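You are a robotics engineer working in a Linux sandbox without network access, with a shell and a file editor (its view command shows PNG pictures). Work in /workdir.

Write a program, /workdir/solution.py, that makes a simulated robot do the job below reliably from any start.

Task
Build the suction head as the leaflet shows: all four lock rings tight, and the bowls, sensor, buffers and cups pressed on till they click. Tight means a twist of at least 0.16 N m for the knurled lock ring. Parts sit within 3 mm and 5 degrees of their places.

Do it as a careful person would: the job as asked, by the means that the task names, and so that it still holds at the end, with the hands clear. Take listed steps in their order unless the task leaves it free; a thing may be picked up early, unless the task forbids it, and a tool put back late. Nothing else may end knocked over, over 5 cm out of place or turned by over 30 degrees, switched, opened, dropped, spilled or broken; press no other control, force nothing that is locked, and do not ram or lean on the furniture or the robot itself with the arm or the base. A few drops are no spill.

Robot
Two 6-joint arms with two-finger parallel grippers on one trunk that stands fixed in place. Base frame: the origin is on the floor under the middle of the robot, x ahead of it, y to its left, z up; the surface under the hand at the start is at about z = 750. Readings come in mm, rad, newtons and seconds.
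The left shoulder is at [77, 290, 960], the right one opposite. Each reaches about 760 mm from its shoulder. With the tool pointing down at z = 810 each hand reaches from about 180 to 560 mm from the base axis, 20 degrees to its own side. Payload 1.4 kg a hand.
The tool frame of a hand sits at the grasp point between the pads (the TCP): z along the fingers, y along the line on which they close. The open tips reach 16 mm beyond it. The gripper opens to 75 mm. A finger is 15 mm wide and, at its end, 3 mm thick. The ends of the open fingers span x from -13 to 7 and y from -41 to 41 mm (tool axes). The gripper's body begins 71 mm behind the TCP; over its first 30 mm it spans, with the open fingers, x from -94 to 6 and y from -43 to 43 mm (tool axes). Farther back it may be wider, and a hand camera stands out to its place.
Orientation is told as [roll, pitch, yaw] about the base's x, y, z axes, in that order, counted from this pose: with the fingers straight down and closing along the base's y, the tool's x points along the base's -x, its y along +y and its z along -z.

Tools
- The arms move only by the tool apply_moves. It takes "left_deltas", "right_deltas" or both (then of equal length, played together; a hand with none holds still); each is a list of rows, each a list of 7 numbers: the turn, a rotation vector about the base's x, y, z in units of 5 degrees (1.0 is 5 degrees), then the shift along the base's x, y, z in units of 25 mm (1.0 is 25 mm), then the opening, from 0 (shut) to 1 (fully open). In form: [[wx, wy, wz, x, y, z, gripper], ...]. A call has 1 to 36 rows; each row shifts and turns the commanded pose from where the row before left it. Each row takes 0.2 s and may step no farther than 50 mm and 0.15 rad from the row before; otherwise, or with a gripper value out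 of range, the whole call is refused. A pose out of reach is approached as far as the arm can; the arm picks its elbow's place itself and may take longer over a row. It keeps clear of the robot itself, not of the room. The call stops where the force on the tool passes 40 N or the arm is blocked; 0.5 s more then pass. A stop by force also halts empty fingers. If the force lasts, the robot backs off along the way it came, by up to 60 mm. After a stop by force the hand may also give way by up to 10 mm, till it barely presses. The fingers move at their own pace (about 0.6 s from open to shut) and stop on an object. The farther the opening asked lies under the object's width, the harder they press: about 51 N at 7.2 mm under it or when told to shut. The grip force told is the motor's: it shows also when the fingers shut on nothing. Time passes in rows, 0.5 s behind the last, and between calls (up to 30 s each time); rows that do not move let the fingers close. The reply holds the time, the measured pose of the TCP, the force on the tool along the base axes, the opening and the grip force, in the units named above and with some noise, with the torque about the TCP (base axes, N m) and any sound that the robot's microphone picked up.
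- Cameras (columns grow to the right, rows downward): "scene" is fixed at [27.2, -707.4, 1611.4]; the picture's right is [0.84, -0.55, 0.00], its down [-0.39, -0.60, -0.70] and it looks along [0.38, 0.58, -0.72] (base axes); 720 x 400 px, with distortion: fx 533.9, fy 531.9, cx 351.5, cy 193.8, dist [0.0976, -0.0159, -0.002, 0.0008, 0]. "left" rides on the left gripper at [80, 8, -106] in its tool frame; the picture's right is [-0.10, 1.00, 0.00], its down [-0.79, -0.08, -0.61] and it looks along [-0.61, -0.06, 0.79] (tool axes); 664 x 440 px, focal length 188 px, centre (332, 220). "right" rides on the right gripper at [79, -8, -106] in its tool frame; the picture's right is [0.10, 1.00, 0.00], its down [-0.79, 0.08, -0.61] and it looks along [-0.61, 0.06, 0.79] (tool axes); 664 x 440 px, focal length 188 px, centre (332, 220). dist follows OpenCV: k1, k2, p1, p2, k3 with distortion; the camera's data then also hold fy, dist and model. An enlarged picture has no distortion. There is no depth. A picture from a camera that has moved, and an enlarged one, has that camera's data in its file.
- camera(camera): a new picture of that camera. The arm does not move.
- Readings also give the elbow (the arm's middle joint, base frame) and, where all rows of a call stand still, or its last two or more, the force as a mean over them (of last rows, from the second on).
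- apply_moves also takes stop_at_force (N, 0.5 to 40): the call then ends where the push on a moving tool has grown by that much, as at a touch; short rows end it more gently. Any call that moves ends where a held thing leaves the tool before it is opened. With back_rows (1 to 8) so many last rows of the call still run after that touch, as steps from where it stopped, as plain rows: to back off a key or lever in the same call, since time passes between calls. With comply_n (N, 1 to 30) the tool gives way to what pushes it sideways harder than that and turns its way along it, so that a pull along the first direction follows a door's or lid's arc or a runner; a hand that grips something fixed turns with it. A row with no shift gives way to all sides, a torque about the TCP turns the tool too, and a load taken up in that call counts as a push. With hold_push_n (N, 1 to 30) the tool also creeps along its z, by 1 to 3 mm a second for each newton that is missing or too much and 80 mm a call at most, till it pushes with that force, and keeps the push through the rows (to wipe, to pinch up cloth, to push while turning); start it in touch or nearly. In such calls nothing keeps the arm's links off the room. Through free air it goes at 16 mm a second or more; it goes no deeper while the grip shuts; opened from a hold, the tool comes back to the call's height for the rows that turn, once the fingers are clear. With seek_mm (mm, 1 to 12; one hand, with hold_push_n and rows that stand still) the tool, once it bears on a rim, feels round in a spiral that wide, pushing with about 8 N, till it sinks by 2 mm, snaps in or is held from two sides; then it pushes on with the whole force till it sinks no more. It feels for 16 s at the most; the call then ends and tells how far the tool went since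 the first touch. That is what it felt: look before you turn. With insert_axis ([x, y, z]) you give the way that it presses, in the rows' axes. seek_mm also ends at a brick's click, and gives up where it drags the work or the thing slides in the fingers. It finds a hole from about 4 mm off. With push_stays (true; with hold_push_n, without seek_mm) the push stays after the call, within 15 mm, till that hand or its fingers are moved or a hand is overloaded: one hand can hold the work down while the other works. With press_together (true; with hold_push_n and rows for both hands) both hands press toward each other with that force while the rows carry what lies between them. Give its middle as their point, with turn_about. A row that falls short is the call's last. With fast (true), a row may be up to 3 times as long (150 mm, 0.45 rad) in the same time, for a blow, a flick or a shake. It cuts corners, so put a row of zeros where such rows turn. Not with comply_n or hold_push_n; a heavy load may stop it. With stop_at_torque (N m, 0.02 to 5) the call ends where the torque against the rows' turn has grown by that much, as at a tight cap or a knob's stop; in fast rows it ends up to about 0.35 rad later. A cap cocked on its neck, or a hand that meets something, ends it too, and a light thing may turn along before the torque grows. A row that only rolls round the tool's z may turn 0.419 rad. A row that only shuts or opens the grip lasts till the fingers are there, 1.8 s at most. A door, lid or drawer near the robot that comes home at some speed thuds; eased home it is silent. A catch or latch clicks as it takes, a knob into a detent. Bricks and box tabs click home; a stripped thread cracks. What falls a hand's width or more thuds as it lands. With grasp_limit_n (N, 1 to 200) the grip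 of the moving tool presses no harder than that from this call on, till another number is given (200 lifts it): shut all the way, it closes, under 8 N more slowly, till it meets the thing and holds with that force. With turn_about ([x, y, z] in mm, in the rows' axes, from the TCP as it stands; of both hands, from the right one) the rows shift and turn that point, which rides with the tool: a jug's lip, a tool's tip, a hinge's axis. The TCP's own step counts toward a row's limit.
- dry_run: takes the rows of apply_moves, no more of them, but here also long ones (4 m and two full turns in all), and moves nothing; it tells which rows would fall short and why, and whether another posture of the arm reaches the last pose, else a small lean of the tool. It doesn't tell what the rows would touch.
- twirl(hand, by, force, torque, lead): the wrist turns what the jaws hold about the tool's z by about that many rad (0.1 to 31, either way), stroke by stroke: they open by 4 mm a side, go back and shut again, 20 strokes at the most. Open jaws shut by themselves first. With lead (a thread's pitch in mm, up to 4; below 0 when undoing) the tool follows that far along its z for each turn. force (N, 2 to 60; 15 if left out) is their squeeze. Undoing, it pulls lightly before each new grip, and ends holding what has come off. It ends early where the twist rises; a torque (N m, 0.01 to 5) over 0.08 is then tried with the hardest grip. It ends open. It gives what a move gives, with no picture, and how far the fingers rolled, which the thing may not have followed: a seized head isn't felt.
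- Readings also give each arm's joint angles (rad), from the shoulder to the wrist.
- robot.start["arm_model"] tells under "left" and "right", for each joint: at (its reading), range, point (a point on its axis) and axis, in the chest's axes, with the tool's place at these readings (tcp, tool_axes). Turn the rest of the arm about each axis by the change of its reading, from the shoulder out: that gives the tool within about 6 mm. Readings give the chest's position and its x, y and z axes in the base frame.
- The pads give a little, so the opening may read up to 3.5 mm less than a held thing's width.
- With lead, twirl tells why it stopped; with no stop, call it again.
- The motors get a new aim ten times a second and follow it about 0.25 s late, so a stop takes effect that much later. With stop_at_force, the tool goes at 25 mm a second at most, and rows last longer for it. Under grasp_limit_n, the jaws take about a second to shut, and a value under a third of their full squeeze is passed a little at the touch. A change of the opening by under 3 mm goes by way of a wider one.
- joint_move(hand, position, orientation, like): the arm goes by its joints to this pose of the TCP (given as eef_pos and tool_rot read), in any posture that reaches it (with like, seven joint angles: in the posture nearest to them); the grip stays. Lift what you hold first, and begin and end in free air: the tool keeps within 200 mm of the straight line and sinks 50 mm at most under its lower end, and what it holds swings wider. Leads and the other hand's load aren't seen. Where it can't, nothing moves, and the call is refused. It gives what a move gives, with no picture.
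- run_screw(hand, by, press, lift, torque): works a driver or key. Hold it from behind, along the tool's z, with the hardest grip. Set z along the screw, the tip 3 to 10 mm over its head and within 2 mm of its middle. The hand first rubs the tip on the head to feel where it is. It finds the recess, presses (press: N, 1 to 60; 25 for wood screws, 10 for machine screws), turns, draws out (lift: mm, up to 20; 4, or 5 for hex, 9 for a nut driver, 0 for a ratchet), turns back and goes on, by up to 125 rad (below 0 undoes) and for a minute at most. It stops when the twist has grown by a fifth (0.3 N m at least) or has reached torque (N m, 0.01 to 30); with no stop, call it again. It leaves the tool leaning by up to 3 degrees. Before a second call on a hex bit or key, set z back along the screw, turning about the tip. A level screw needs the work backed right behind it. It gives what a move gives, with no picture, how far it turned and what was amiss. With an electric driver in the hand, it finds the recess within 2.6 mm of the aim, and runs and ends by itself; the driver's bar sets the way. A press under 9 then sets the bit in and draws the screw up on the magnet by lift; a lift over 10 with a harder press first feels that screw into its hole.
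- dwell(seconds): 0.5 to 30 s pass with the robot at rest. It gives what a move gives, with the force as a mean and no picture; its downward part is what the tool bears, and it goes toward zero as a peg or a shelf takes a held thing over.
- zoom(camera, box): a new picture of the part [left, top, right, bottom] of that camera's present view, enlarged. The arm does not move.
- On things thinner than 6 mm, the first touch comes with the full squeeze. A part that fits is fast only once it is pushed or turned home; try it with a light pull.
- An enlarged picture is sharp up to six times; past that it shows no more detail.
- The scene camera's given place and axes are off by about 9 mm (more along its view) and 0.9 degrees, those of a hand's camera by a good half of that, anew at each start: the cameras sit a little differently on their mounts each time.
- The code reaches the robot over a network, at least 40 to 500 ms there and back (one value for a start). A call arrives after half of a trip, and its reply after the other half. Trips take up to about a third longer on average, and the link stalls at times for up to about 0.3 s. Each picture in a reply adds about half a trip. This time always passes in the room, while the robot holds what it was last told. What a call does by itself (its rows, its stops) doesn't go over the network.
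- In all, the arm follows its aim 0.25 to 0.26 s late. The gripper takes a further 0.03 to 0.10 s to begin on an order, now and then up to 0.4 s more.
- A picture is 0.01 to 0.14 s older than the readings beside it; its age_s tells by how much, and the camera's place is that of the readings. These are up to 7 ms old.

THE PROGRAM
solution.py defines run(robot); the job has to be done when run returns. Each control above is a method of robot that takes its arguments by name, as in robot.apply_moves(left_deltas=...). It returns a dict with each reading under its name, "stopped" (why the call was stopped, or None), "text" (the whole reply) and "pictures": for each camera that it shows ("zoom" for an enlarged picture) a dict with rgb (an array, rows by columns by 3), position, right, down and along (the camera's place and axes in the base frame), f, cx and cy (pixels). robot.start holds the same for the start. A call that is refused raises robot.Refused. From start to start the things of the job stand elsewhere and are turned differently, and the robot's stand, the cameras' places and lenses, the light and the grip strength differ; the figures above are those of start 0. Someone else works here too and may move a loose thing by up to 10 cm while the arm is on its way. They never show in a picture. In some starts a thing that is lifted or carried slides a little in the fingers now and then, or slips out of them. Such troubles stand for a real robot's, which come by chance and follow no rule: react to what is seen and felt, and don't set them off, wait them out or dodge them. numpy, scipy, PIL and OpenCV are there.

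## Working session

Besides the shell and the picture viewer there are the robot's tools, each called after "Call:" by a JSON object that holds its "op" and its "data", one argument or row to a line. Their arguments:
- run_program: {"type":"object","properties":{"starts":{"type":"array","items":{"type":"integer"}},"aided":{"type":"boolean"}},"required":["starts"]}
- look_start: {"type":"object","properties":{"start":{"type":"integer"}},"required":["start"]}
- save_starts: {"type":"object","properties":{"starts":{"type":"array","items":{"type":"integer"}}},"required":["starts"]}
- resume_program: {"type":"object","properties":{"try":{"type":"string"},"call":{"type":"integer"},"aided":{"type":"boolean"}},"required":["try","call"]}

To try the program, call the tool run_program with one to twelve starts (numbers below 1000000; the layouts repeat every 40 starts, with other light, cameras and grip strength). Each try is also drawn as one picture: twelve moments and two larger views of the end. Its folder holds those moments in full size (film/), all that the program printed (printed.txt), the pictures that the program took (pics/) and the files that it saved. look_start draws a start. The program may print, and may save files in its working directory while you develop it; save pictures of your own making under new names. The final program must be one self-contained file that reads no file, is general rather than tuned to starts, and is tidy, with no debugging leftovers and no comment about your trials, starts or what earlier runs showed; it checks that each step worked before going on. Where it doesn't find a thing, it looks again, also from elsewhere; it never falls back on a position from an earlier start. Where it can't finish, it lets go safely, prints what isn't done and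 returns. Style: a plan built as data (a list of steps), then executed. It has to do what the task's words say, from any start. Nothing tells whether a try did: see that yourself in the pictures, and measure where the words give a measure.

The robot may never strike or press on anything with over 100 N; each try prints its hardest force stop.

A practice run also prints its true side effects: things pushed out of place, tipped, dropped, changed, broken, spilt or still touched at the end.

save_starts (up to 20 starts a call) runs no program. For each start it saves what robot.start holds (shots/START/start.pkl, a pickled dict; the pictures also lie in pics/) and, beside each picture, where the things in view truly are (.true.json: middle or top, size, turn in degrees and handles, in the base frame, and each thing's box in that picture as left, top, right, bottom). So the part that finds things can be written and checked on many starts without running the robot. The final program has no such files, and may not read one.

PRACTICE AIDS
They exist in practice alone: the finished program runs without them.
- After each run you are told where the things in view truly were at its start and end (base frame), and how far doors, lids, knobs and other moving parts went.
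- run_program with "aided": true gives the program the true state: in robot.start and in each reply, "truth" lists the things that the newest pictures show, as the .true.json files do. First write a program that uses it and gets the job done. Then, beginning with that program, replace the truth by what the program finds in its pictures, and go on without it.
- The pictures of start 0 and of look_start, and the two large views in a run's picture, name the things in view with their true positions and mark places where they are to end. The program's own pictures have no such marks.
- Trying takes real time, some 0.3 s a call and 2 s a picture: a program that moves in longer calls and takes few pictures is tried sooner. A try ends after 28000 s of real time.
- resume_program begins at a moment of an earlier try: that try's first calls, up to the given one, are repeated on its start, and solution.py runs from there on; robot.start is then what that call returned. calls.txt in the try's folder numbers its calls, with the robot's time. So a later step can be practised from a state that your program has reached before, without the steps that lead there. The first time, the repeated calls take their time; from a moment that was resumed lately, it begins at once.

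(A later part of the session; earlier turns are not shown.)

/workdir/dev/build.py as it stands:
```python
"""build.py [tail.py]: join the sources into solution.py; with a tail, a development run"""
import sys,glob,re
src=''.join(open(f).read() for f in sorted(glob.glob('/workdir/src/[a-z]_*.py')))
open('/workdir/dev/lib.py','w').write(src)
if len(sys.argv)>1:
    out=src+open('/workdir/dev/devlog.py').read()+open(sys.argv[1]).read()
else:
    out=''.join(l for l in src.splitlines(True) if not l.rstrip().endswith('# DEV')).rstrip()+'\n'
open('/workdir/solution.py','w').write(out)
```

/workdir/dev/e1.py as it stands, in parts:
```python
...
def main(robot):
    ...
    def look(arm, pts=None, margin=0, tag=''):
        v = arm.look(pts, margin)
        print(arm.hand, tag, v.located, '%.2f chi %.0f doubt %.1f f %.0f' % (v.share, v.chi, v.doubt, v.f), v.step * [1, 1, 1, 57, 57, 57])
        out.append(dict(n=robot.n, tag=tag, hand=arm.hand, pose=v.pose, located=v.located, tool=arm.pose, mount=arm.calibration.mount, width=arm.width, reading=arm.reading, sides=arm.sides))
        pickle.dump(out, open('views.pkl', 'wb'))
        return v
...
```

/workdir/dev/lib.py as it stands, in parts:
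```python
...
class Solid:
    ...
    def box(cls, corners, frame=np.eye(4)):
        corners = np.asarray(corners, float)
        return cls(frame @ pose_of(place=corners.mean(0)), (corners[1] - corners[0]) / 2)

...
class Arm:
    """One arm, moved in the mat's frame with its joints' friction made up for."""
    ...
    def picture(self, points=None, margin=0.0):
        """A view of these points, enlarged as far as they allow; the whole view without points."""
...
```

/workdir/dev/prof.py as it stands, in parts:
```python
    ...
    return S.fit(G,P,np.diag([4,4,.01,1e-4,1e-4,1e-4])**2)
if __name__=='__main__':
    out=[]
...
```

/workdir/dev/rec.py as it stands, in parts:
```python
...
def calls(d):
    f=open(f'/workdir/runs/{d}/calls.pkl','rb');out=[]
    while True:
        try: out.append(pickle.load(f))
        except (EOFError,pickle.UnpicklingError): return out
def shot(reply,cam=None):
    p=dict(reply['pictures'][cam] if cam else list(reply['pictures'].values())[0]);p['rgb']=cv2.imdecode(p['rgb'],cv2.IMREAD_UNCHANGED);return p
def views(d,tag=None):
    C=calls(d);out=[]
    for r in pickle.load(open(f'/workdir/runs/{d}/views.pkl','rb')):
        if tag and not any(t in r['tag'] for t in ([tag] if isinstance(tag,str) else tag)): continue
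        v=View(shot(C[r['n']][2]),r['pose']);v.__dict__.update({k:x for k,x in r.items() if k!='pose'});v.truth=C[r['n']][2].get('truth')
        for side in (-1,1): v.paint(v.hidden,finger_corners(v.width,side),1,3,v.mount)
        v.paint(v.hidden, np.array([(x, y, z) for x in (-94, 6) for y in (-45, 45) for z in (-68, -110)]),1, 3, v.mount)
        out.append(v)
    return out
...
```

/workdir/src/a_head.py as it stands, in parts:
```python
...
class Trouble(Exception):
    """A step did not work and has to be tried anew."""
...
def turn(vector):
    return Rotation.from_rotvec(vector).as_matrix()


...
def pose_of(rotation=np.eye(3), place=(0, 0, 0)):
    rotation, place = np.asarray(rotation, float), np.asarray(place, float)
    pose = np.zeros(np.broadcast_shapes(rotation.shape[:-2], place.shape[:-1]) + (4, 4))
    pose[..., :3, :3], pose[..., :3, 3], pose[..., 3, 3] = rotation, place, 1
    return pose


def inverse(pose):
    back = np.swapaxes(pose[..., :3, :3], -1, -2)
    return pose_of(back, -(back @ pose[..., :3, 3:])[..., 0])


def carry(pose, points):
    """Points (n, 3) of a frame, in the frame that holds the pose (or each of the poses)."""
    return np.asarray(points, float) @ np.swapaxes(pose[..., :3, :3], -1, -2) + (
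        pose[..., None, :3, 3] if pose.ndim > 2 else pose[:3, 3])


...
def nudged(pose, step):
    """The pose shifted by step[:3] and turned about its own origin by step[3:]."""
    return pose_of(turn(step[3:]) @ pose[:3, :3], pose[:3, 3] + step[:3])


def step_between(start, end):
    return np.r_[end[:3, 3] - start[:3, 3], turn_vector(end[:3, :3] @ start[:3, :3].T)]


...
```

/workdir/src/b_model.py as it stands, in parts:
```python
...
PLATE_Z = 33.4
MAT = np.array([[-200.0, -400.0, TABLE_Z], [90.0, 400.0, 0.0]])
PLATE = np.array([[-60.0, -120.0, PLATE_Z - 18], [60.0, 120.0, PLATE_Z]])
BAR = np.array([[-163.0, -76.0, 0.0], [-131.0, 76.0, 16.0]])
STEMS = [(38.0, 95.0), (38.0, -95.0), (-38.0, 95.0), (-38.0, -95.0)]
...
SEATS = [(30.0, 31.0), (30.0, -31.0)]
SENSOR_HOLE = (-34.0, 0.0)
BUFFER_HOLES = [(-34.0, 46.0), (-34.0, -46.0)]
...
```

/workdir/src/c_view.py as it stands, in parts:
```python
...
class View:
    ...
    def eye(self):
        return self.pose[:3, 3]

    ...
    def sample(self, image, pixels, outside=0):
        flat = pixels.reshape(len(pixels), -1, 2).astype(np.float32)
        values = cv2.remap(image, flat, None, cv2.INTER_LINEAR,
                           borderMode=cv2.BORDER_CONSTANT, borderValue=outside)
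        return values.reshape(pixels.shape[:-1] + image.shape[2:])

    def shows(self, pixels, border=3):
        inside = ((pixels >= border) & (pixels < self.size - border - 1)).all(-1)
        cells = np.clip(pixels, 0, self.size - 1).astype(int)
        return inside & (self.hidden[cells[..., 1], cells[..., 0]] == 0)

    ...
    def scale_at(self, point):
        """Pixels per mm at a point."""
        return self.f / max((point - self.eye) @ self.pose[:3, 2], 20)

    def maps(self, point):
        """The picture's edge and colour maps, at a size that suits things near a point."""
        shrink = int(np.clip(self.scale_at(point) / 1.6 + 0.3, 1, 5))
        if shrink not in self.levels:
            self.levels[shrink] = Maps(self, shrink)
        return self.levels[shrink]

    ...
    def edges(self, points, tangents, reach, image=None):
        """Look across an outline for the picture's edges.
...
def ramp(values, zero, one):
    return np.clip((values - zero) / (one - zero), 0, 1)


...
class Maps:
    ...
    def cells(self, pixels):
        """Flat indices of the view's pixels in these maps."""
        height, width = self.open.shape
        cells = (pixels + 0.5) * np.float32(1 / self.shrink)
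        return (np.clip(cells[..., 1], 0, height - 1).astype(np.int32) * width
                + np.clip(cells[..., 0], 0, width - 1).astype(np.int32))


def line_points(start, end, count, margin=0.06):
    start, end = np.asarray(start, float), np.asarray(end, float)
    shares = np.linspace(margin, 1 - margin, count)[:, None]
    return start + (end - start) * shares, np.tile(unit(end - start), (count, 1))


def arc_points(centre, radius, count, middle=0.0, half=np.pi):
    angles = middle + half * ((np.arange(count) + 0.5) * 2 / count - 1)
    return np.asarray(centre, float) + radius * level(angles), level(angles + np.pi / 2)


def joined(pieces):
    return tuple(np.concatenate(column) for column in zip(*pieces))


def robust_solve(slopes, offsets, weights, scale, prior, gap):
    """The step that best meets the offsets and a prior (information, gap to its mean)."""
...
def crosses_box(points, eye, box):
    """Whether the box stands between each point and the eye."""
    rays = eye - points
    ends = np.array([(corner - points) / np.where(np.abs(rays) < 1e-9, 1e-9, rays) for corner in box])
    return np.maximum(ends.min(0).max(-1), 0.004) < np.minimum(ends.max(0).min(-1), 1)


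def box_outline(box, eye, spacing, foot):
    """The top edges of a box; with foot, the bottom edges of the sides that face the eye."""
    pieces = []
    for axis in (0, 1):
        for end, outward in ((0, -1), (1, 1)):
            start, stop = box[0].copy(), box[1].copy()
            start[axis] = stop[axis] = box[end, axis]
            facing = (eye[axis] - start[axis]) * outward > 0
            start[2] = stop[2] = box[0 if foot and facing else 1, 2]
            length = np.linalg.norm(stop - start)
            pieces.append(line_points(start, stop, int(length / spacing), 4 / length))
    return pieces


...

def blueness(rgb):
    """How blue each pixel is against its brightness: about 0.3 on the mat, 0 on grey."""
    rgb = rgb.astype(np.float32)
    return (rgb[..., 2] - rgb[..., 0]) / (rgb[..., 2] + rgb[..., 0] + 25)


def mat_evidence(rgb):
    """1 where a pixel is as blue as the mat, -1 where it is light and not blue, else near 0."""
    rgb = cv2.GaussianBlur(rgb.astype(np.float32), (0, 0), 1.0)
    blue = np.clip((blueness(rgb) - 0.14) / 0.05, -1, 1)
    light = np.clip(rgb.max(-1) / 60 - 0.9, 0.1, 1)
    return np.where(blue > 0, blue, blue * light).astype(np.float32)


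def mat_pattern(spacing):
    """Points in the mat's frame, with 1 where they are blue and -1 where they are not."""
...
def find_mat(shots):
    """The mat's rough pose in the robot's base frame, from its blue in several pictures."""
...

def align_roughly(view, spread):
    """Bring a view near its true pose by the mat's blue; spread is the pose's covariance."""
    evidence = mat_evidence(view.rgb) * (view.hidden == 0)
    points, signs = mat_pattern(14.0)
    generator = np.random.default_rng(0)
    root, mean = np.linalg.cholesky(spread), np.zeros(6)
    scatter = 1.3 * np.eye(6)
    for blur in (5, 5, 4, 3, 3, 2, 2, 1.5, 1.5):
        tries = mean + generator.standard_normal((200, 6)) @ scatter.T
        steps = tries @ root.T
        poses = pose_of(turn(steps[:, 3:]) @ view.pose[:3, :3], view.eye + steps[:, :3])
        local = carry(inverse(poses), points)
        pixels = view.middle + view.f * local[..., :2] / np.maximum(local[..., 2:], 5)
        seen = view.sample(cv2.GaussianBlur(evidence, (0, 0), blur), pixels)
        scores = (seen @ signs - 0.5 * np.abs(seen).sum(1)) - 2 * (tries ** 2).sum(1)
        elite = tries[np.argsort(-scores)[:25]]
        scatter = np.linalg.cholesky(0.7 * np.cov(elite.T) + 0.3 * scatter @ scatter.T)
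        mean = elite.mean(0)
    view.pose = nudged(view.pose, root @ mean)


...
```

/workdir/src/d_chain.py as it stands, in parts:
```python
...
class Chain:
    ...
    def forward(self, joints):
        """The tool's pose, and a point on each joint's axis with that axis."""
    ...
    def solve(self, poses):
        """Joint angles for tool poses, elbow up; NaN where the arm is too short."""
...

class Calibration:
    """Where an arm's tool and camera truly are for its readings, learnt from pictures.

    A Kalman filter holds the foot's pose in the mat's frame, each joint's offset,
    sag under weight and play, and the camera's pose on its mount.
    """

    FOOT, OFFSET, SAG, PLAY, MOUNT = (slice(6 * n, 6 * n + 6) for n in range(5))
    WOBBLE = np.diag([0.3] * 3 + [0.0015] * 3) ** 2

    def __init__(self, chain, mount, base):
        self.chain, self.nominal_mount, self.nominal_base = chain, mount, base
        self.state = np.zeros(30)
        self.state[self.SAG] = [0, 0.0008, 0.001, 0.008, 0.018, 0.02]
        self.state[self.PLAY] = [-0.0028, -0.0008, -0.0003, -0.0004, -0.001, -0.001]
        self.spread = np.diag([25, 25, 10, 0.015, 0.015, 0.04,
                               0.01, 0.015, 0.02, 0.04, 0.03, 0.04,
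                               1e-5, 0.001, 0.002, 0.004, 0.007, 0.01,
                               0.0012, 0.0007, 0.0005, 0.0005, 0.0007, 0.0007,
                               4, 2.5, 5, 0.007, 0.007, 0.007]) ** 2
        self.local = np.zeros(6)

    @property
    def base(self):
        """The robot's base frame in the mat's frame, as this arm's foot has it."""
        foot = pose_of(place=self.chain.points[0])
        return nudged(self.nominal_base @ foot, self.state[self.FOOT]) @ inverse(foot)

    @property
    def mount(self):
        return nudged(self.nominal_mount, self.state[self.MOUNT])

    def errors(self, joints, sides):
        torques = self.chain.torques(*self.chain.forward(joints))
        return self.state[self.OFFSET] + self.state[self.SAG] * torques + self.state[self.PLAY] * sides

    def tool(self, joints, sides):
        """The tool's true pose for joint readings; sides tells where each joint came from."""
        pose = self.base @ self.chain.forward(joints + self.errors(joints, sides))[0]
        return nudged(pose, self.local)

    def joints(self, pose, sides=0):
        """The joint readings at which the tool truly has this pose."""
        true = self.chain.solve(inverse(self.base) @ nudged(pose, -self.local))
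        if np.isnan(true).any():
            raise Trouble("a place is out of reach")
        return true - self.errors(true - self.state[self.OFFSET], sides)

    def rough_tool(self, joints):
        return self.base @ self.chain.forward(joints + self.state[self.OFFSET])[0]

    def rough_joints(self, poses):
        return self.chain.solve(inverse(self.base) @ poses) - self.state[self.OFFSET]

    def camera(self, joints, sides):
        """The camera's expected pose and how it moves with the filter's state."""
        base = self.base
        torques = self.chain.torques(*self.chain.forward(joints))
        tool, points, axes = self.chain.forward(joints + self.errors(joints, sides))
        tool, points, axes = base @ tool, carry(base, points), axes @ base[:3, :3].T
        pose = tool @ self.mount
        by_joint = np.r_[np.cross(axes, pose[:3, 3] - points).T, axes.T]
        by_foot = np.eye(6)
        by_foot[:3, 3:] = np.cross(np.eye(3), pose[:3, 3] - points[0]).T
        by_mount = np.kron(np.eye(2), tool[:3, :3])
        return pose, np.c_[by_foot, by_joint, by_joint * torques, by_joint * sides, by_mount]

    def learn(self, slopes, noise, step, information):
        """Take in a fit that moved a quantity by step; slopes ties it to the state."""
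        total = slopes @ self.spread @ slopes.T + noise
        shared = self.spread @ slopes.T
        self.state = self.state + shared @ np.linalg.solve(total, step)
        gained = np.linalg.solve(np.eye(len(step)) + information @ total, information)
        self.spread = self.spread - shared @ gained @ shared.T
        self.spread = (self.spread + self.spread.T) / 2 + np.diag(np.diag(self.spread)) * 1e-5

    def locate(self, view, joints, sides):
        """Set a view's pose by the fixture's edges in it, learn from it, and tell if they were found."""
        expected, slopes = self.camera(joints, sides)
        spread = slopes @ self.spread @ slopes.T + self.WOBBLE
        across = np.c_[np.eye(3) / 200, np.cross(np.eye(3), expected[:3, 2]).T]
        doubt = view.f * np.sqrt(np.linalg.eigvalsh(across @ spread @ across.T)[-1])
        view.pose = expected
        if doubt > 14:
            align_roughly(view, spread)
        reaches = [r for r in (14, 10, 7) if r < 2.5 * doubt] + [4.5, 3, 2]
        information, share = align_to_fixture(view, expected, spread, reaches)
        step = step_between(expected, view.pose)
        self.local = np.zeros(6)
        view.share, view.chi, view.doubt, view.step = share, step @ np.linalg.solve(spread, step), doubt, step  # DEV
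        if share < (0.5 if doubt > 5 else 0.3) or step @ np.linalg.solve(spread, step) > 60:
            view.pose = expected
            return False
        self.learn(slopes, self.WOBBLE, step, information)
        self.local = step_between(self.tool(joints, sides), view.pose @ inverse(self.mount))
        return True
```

View /workdir/tmp/a.png

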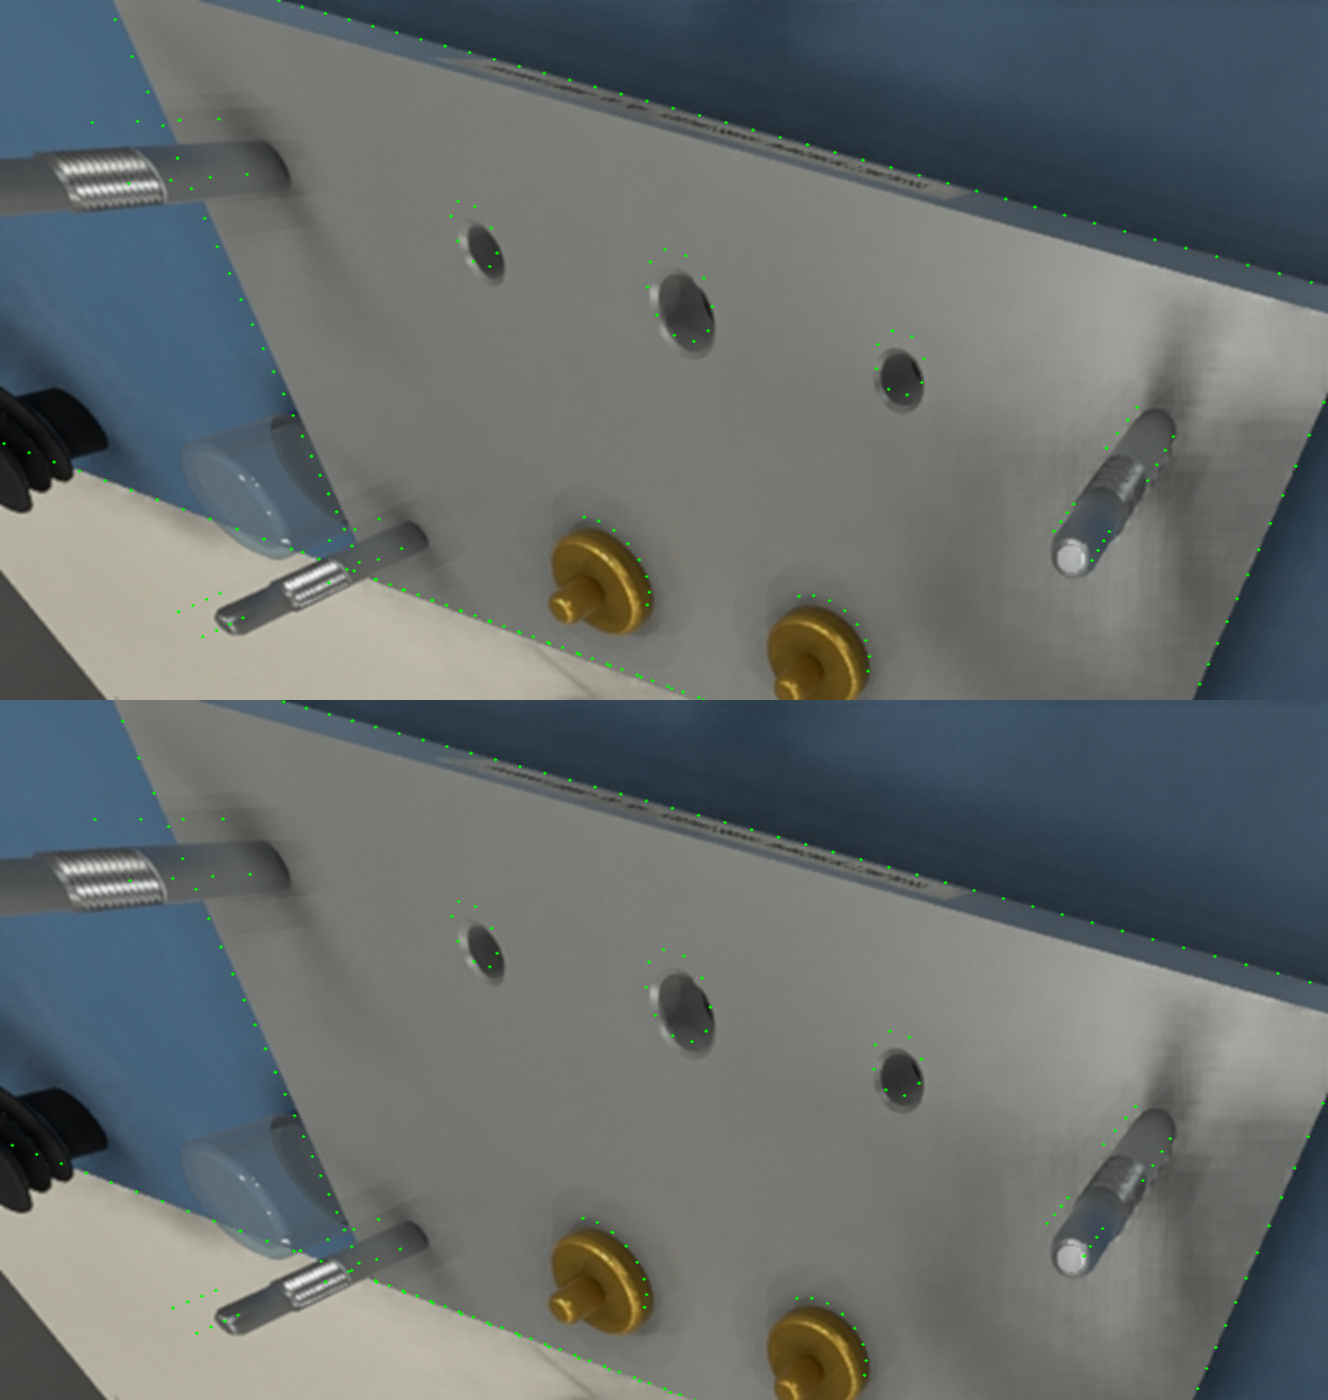

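```bash
cd /workdir; python - <<'E'
p='/workdir/src/c_view.py';s=open(p).read()
i=s.index('def align_roughly')
s=s[:i]+'''def search_pose(view, spread, score, rounds):
    """Move a view to the pose that scores best among tries around it; spread is its covariance.

    score takes a function from points to their pixels in each try, and the round's number.
    """
    generator = np.random.default_rng(0)
    root, mean = np.linalg.cholesky(spread), np.zeros(6)
    scatter = 1.3 * np.eye(6)
    for number in range(rounds):
        tries = mean + generator.standard_normal((200, 6)) @ scatter.T
        steps = tries @ root.T
        back = inverse(pose_of(turn(steps[:, 3:]) @ view.pose[:3, :3], view.eye + steps[:, :3]))

        def project(points):
            local = carry(back, points)
            return view.middle + view.f * local[..., :2] / np.maximum(local[..., 2:], 5)

        elite = tries[np.argsort(2 * (tries ** 2).sum(1) - score(project, number))[:20]]
        scatter = np.linalg.cholesky(0.7 * np.cov(elite.T) + 0.3 * scatter @ scatter.T)
        mean = elite.mean(0)
    view.pose = nudged(view.pose, root @ mean)


def align_by_blue(view, spread):
    """Bring a view near its true pose by the mat's blue."""
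    evidence = mat_evidence(view.rgb) * (view.hidden == 0)
    points, signs = mat_pattern(14.0)

    def score(project, number):
        seen = view.sample(cv2.GaussianBlur(evidence, (0, 0), 5.5 - number / 2), project(points))
        return seen @ signs - 0.5 * np.abs(seen).sum(1)

    search_pose(view, spread, score, 9)


def align_by_edges(view, spread):
    """Bring a view near its true pose by the fixture's edges."""
    points, tangents = fixture_outline(view.eye)
    pixels, normals = view.normals(points, tangents)
    shown = view.shows(pixels)
    across = np.round(np.arctan2(normals[shown, 1], normals[shown, 0]) * 8 / np.pi).astype(int) % 8
    coarse = 4 if view.f > 300 else 2

    def score(project, number):
        maps = view.level(max(coarse >> number // 4, 1))
        return maps.near.ravel()[maps.cells(project(points[shown])) * 8 + across].sum(1) * 2.0 / max(len(across), 60)

    search_pose(view, spread, score, 11)


def align_to_fixture(view, expected, spread, reaches):
    """Fit a view's pose to the fixture's edges.

    Gives the information gained on the pose, and the share of the edges in
    sight that were found.
    """
    prior = np.linalg.inv(spread)
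    for reach in reaches:
        points, tangents = fixture_outline(view.eye)
        offsets, strength, pull = view.edges(points, tangents, reach)
        slopes = np.c_[-pull, np.cross(pull, points - view.eye)]
        scale = max(0.5, reach / 5)
        weights = ramp(strength, 1, 5) / (2.5 * scale) ** 2
        step, information = robust_solve(slopes, offsets, weights, scale, prior,
                                         step_between(view.pose, expected))
        view.pose = nudged(view.pose, step)
    found = (np.abs(offsets - slopes @ step) < 0.7 + view.f / 1000) & (strength > 1.5)
    return information, found.sum() / max(view.shows(view.project(points)).sum(), 25)


'''
s=s.replace('''        shrink = int(np.clip(self.scale_at(point) / 1.6 + 0.3, 1, 5))
        if shrink not in self.levels:''','''        return self.level(int(np.clip(self.scale_at(point) / 1.6 + 0.3, 1, 5)))

    def level(self, shrink):
        if shrink not in self.levels:''')
i=s.index('def box_outline');j=s.index('def blueness')
s=s[:i]+'''def box_outline(box, eye, spacing, rims=True):
    """The edges of a box's top and, of the sides that face the eye, the lower ones.

    Without rims the upper edges of those sides are left out."""
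    pieces = []
    for axis in (0, 1):
        for end, outward in ((0, -1), (1, 1)):
            start, stop = box[0].copy(), box[1].copy()
            start[axis] = stop[axis] = box[end, axis]
            facing = (eye[axis] - start[axis]) * outward > 0 and box[0, 2] < box[1, 2]
            for z in box[:1 + rims, 2] if facing else box[1:, 2]:
                start[2] = stop[2] = z
                length = np.linalg.norm(stop - start)
                pieces.append(line_points(start, stop, int(length / spacing), 4 / length))
    return pieces


def post_outline(foot, radius, low, high, eye):
    """The two side edges of an upright post."""
    facing = np.arctan2(eye[1] - foot[1], eye[0] - foot[0])
    half = np.arccos(min(1.0, radius / np.hypot(*(eye - foot)[:2])))
    return [line_points(side + low * Z, side + high * Z, int((high - low) / 4) + 1)
            for side in foot + radius * level(facing + np.array([-half, half]))]


def fixture_outline(eye):
    """Points and tangents on the edges of the mat, the plate and the bar."""
    pieces = (box_outline(MAT, eye, 10, False) + box_outline(PLATE[[0, 1]] * [1, 1, 0] + PLATE_Z * Z, eye, 5)
              + box_outline(BAR * [1, 1, 0] + BAR[1, 2] * Z, eye, 8))
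    pieces += [arc_points((*hole, PLATE_Z), 5.0, 10) for hole in BUFFER_HOLES]
    pieces.append(arc_points((*SENSOR_HOLE, PLATE_Z), 7.0, 12))
    for x, y in SEATS:
        pieces.append(arc_points((x, y, PLATE_Z), 12.85, 10, np.arctan2(eye[1] - y, eye[0] - x), 1.3))
    for x, y in STEMS:
        for radius, low, high in ((3.9, 4, 30), (2.95, 50, 61)):
            pieces += post_outline(np.array([x, y, PLATE_Z]), radius, low, high, eye)
    points, tangents = joined(pieces)
    clear = ~crosses_box(points, eye, PLATE + [[0.5], [-0.5]])
    return points[clear], tangents[clear]


'''+s[j:]
open(p,'w').write(s)

p='/workdir/src/d_chain.py';s=open(p).read()
i=s.index('class Calibration')
s=s[:i]+'''class Calibration:
    """Where an arm's tool and camera truly are for its readings, learnt from pictures.

    A Kalman filter holds the foot's pose in the mat's frame, each joint's offset,
    sag under weight and play, the camera's pose on its mount, and a rest that
    is only good near the posture of the last picture.
    """

    FOOT, OFFSET, SAG, PLAY, MOUNT, REST = (slice(6 * n, 6 * n + 6) for n in range(6))
    UNMODELLED = np.diag([0.6] * 3 + [0.002] * 3) ** 2
    WOBBLE = np.diag([0.25] * 3 + [0.001] * 3) ** 2
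    DOUBT = np.diag([2.5] * 3 + [0.008] * 3) ** 2

    def __init__(self, chain, mount, base):
        self.chain, self.nominal_mount, self.nominal_base = chain, mount, base
        self.state = np.zeros(36)
        self.state[self.SAG] = [0, 0.0008, 0.001, 0.008, 0.018, 0.02]
        self.state[self.PLAY] = [-0.0028, -0.0008, -0.0003, -0.0004, -0.001, -0.001]
        self.spread = np.diag([25, 25, 10, 0.015, 0.015, 0.04,
                               0.01, 0.02, 0.03, 0.05, 0.04, 0.04,
                               1e-5, 0.001, 0.002, 0.004, 0.007, 0.01,
                               0.0012, 0.0007, 0.0005, 0.0005, 0.0007, 0.0007,
                               4, 3, 5, 0.007, 0.007, 0.007, 0, 0, 0, 0, 0, 0]) ** 2
        self.anchor = np.full(6, 10.0)

    @property
    def base(self):
        """The robot's base frame in the mat's frame, as this arm's foot has it."""
        foot = pose_of(place=self.chain.points[0])
        return nudged(self.nominal_base @ foot, self.state[self.FOOT]) @ inverse(foot)

    @property
    def mount(self):
        return nudged(self.nominal_mount, self.state[self.MOUNT])

    def errors(self, joints, sides):
        torques = self.chain.torques(*self.chain.forward(joints))
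        return self.state[self.OFFSET] + self.state[self.SAG] * torques + self.state[self.PLAY] * sides

    def fade(self, joints):
        return np.exp(-np.linalg.norm(joints - self.anchor) / 1.0)

    def tool(self, joints, sides):
        """The tool's true pose for joint readings; sides tells where each joint came from."""
        pose = self.base @ self.chain.forward(joints + self.errors(joints, sides))[0]
        return nudged(pose, self.state[self.REST] * self.fade(joints))

    def joints(self, pose, sides=0):
        """The joint readings at which the tool truly has this pose."""
        rest = self.state[self.REST] * np.nan_to_num(self.fade(self.rough_joints(pose)))
        true = self.chain.solve(inverse(self.base) @ nudged(pose, -rest))
        if np.isnan(true).any():
            raise Trouble("a place is out of reach")
        return true - self.errors(true - self.state[self.OFFSET], sides)

    def rough_tool(self, joints):
        return self.base @ self.chain.forward(joints + self.state[self.OFFSET])[0]

    def rough_joints(self, poses):
        return self.chain.solve(inverse(self.base) @ poses) - self.state[self.OFFSET]

    def camera(self, joints, sides):
        """Move the filter to a posture.  Gives the camera's expected pose and how it depends on the state."""
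        keep = np.r_[np.ones(30), np.full(6, self.fade(joints))]
        self.state, self.spread, self.anchor = self.state * keep, self.spread * np.outer(keep, keep), joints
        self.spread[self.REST, self.REST] += (1 - keep[-1] ** 2) * self.UNMODELLED
        base, tool = self.base, self.tool(joints, sides)
        torques = self.chain.torques(*self.chain.forward(joints))
        _, points, axes = self.chain.forward(joints + self.errors(joints, sides))
        points, axes = carry(base, points), axes @ base[:3, :3].T
        pose = tool @ self.mount
        by_joint = np.r_[np.cross(axes, pose[:3, 3] - points).T, axes.T]
        by_foot, by_rest = np.eye(6), np.eye(6)
        by_foot[:3, 3:] = np.cross(np.eye(3), pose[:3, 3] - points[0]).T
        by_rest[:3, 3:] = np.cross(np.eye(3), pose[:3, 3] - tool[:3, 3]).T
        by_mount = np.kron(np.eye(2), tool[:3, :3])
        return pose, np.c_[by_foot, by_joint, by_joint * torques, by_joint * sides, by_mount, by_rest]

    def learn(self, slopes, noise, step, information):
        """Take in a fit that moved a quantity by step; slopes ties it to the state."""
        total = slopes @ self.spread @ slopes.T + noise
        shared = self.spread @ slopes.T
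        gained = np.linalg.solve(np.eye(len(step)) + information @ total, information)
        self.state = self.state + shared @ np.linalg.solve(total, step)
        self.spread = self.spread - shared @ gained @ shared.T
        self.spread = (self.spread + self.spread.T) / 2 + np.diag(np.diag(self.spread)) * 1e-5

    def locate(self, view, joints, sides):
        """Set a view's pose by the fixture's edges in it, learn from it, and tell if they were found."""
        expected, slopes = self.camera(joints, sides)
        spread = slopes @ self.spread @ slopes.T + self.WOBBLE
        across = np.c_[np.eye(3) / 200, np.cross(np.eye(3), expected[:3, 2]).T]
        doubt = np.sqrt(np.linalg.eigvalsh(across @ spread @ across.T)[-1])
        view.pose = expected
        if doubt > 0.05:
            align_by_blue(view, spread)
        elif view.shows(view.project(fixture_outline(view.eye)[0])).sum() < 25:
            return False
        begin, best = view.pose, (0, expected)
        for searching in (False, True):
            view.pose = begin
            if searching:
                align_by_edges(view, self.DOUBT + spread * min(1, (0.02 / doubt) ** 2))
            reaches = [reach for reach in (10, 7) if reach < 2.5 * doubt * view.f and not searching]
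            share = align_to_fixture(view, expected, spread + self.DOUBT, reaches + [4.5, 3, 2.5])[1]
            best = max(best, (share - 0.05 * searching, view.pose), key=lambda pair: pair[0])
            if share > 0.8:
                break
        view.pose = best[1]
        information, share = align_to_fixture(view, expected, spread, [2.5, 2])
        step = step_between(expected, view.pose)
        surprise = step @ np.linalg.solve(spread, step)
        view.share, view.chi, view.doubt, view.step, view.searched = share, surprise, doubt * view.f, step, searching  # DEV
        if share < 0.55 or surprise > 200 * share ** 3:
            view.pose = expected
            return False
        self.learn(slopes, self.WOBBLE, step, information)
        return True


'''
open(p,'w').write(s)
E
python dev/build.py; cat > dev/replay.py <<'E'
from rec import *
import sys
def replay(d,verbose=False):
    C=calls(d);st=dict(C[0][2]);st['pictures']={c:shot(C[0][2],c) for c in st['pictures']}
    class R: start=st
    mat=find_mat(st['pictures'].values());A={h:Arm(R,h,mat) for h in('left','right')};V=views(d)
    for v in V:
        v.share=v.chi=v.doubt=0;v.step=np.zeros(6);v.searched=False
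        v.located=A[v.hand].calibration.locate(v,v.reading,v.sides);v.levels={}
        v.mount=A[v.hand].calibration.mount;v.tool=A[v.hand].calibration.tool(v.reading,v.sides)
        if verbose: print(v.n,v.hand,v.tag,v.located,'S'*v.searched,'%.2f chi %.0f doubt %.1f'%(v.share,v.chi,v.doubt),v.step*[1,1,1,57,57,57])
    return V,A
if __name__=='__main__':
    for d in sys.argv[2:]:
        V,A=replay(d,sys.argv[1]=='v')
        for tag in('wide','tile','plate'):
            W=[v for v in V if v.tag==tag]
            print(d,tag,'loc %d/%d'%(sum(v.located for v in W),len(W)),'searched',sum(v.searched for v in W),'share',np.percentile([v.share for v in W],[0,10,50]),'chi',np.percentile([v.chi for v in W],[50,90,100]),'step',np.percentile([np.linalg.norm(v.step[:3]) for v in W],[50,90,100]))
        old=pickle.load(open(f'/workdir/runs/{d}/views.pkl','rb'))
        for o,v in zip(old,V): o.update(pose=v.pose,located=v.located,mount=v.mount,tool=v.tool)
        pickle.dump(old,open(f'/workdir/runs/{d}/views.pkl','wb'))
E
cd dev; time python replay.py q 011_start11 011_start1 010_start0 010_start2 010_start18;  python prof.py | head -20
```

```text
011_start11 wide loc 38/38 searched 12 share [0.72 0.78 0.87] chi [ 2.69  8.11 13.92] step [ 1.14  3.3  12.45]
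011_start11 tile loc 14/16 searched 0 share [0.   0.44 0.93] chi [0.14 0.32 0.53] step [0.12 0.23 0.28]
011_start11 plate loc 18/18 searched 1 share [0.85 0.91 0.92] chi [ 2.29 10.29 15.  ] step [0.63 1.54 2.84]
011_start1 wide loc 41/41 searched 7 share [0.74 0.8  0.87] chi [1.86 4.23 5.47] step [ 0.86  2.15 10.72]
011_start1 tile loc 15/16 searched 0 share [0.   0.88 0.95] chi [0.12 0.47 0.52] step [0.14 0.25 0.29]
011_start1 plate loc 18/18 searched 0 share [0.86 0.89 0.92] chi [ 2.45  6.37 11.85] step [0.48 0.92 1.94]
010_start0 wide loc 20/20 searched 0 share [0.81 0.84 0.89] chi [ 2.52  5.18 13.94] step [1.06 5.2  8.05]
010_start0 tile loc 14/16 searched 0 share [0.   0.43 0.93] chi [0.26 0.67 1.75] step [0.15 0.35 0.42]
010_start0 plate loc 14/14 searched 3 share [0.81 0.85 0.92] chi [ 3.12 13.05 14.28] step [0.56 1.14 3.61]
010_start2 wide loc 27/27 searched 2 share [0.7  0.79 0.86] chi [1.49 4.23 7.05] step [0.89 2.26 6.13]
010_start2 tile loc 15/16 searched 0 share [0.   0.88 0.93] chi [0.22 0.68 0.81] step [0.16 0.3  0.47]
010_start2 plate loc 14/14 searched 0 share [0.9  0.92 0.94] chi [ 2.15  6.87 10.3 ] step [0.37 1.11 1.74]
010_start18 wide loc 21/21 searched 0 share [0.85 0.86 0.91] chi [1.79 4.96 6.66] step [0.98 3.31 8.63]
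010_start18 tile loc 14/16 searched 0 share [0.   0.44 0.94] chi [0.17 0.57 0.79] step [0.14 0.26 0.58]
010_start18 plate loc 14/14 searched 4 share [0.77 0.83 0.93] chi [0.62 4.58 6.61] step [0.3  0.62 0.69]
0.56 011_start1 sensor 3 [-224.5   -52.48  -12.  ] 0.63 [180, 130, 80]
0.83 011_start1 coil spring 4 [-31.62 146.82  -0.  ] 0.3 [165, 115, 117, 81]
0.79 011_start1 air filter 3 [-190.96  109.28    0.  ] 0.75 [163, 113, 80]
0.78 011_start1 knurled lock ring 2 [-98.94 451.22 -12.  ] 0.54 [95, 82]
0.64 011_start1 sensor 2 [-224.29  -53.16  -12.  ] 0.62 [177, 79]
0.76 011_start1 coil spring 3 [-32.37 146.39  -0.  ] 0.3 [174, 113, 116]
0.8 011_start1 air filter 3 [-190.92  111.37    0.  ] 0.64 [162, 112, 73]
0.68 011_start1 suction cup 4 [   2.14 -160.56    0.  ] 0.47 [172, 121, 122, 73]
0.67 011_start1 knurled lock ring 3 [-97.94 168.02   0.  ] 0.51 [159, 108, 72]
0.74 011_start1 filter bowl 2 [-153.5 -199.4    0. ] 0.63 [171, 74]
0.76 011_start1 buffer peg 4 [ -99.05 -111.95    0.  ] 0.78 [181, 131, 134, 77]
0.82 011_start11 coil spring 4 [-25.54 327.19  -0.  ] 0.34 [147, 102, 103, 72]
0.83 011_start11 air filter 4 [-134.36  381.51    0.  ] 0.74 [155, 108, 108, 80]
0.73 011_start11 knurled lock ring 3 [-174.87  151.07    0.  ] 0.48 [103, 104, 79]
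0.65 011_start11 suction cup 2 [-210.02   86.81  -12.  ] 0.46 [101, 79]
0.16 011_start11 suction cup 2 [-232.83  -64.42  -12.  ] 0.32 [96, 76]
0.72 011_start11 knurled lock ring 4 [-175.24  153.2     0.  ] 0.51 [157, 114, 113, 82]
0.56 011_start11 suction cup 3 [-210.19   89.28  -12.  ] 0.45 [160, 114, 78]
0.29 011_start11 suction cup 3 [-232.51  -77.03  -12.  ] 0.37 [159, 111, 79]
0.78 011_start11 buffer peg 4 [-141.38 -208.11   -0.  ] 0.84 [183, 135, 136, 80]
real	0m17.869s
user	0m17.337s
sys	0m0.723s
```

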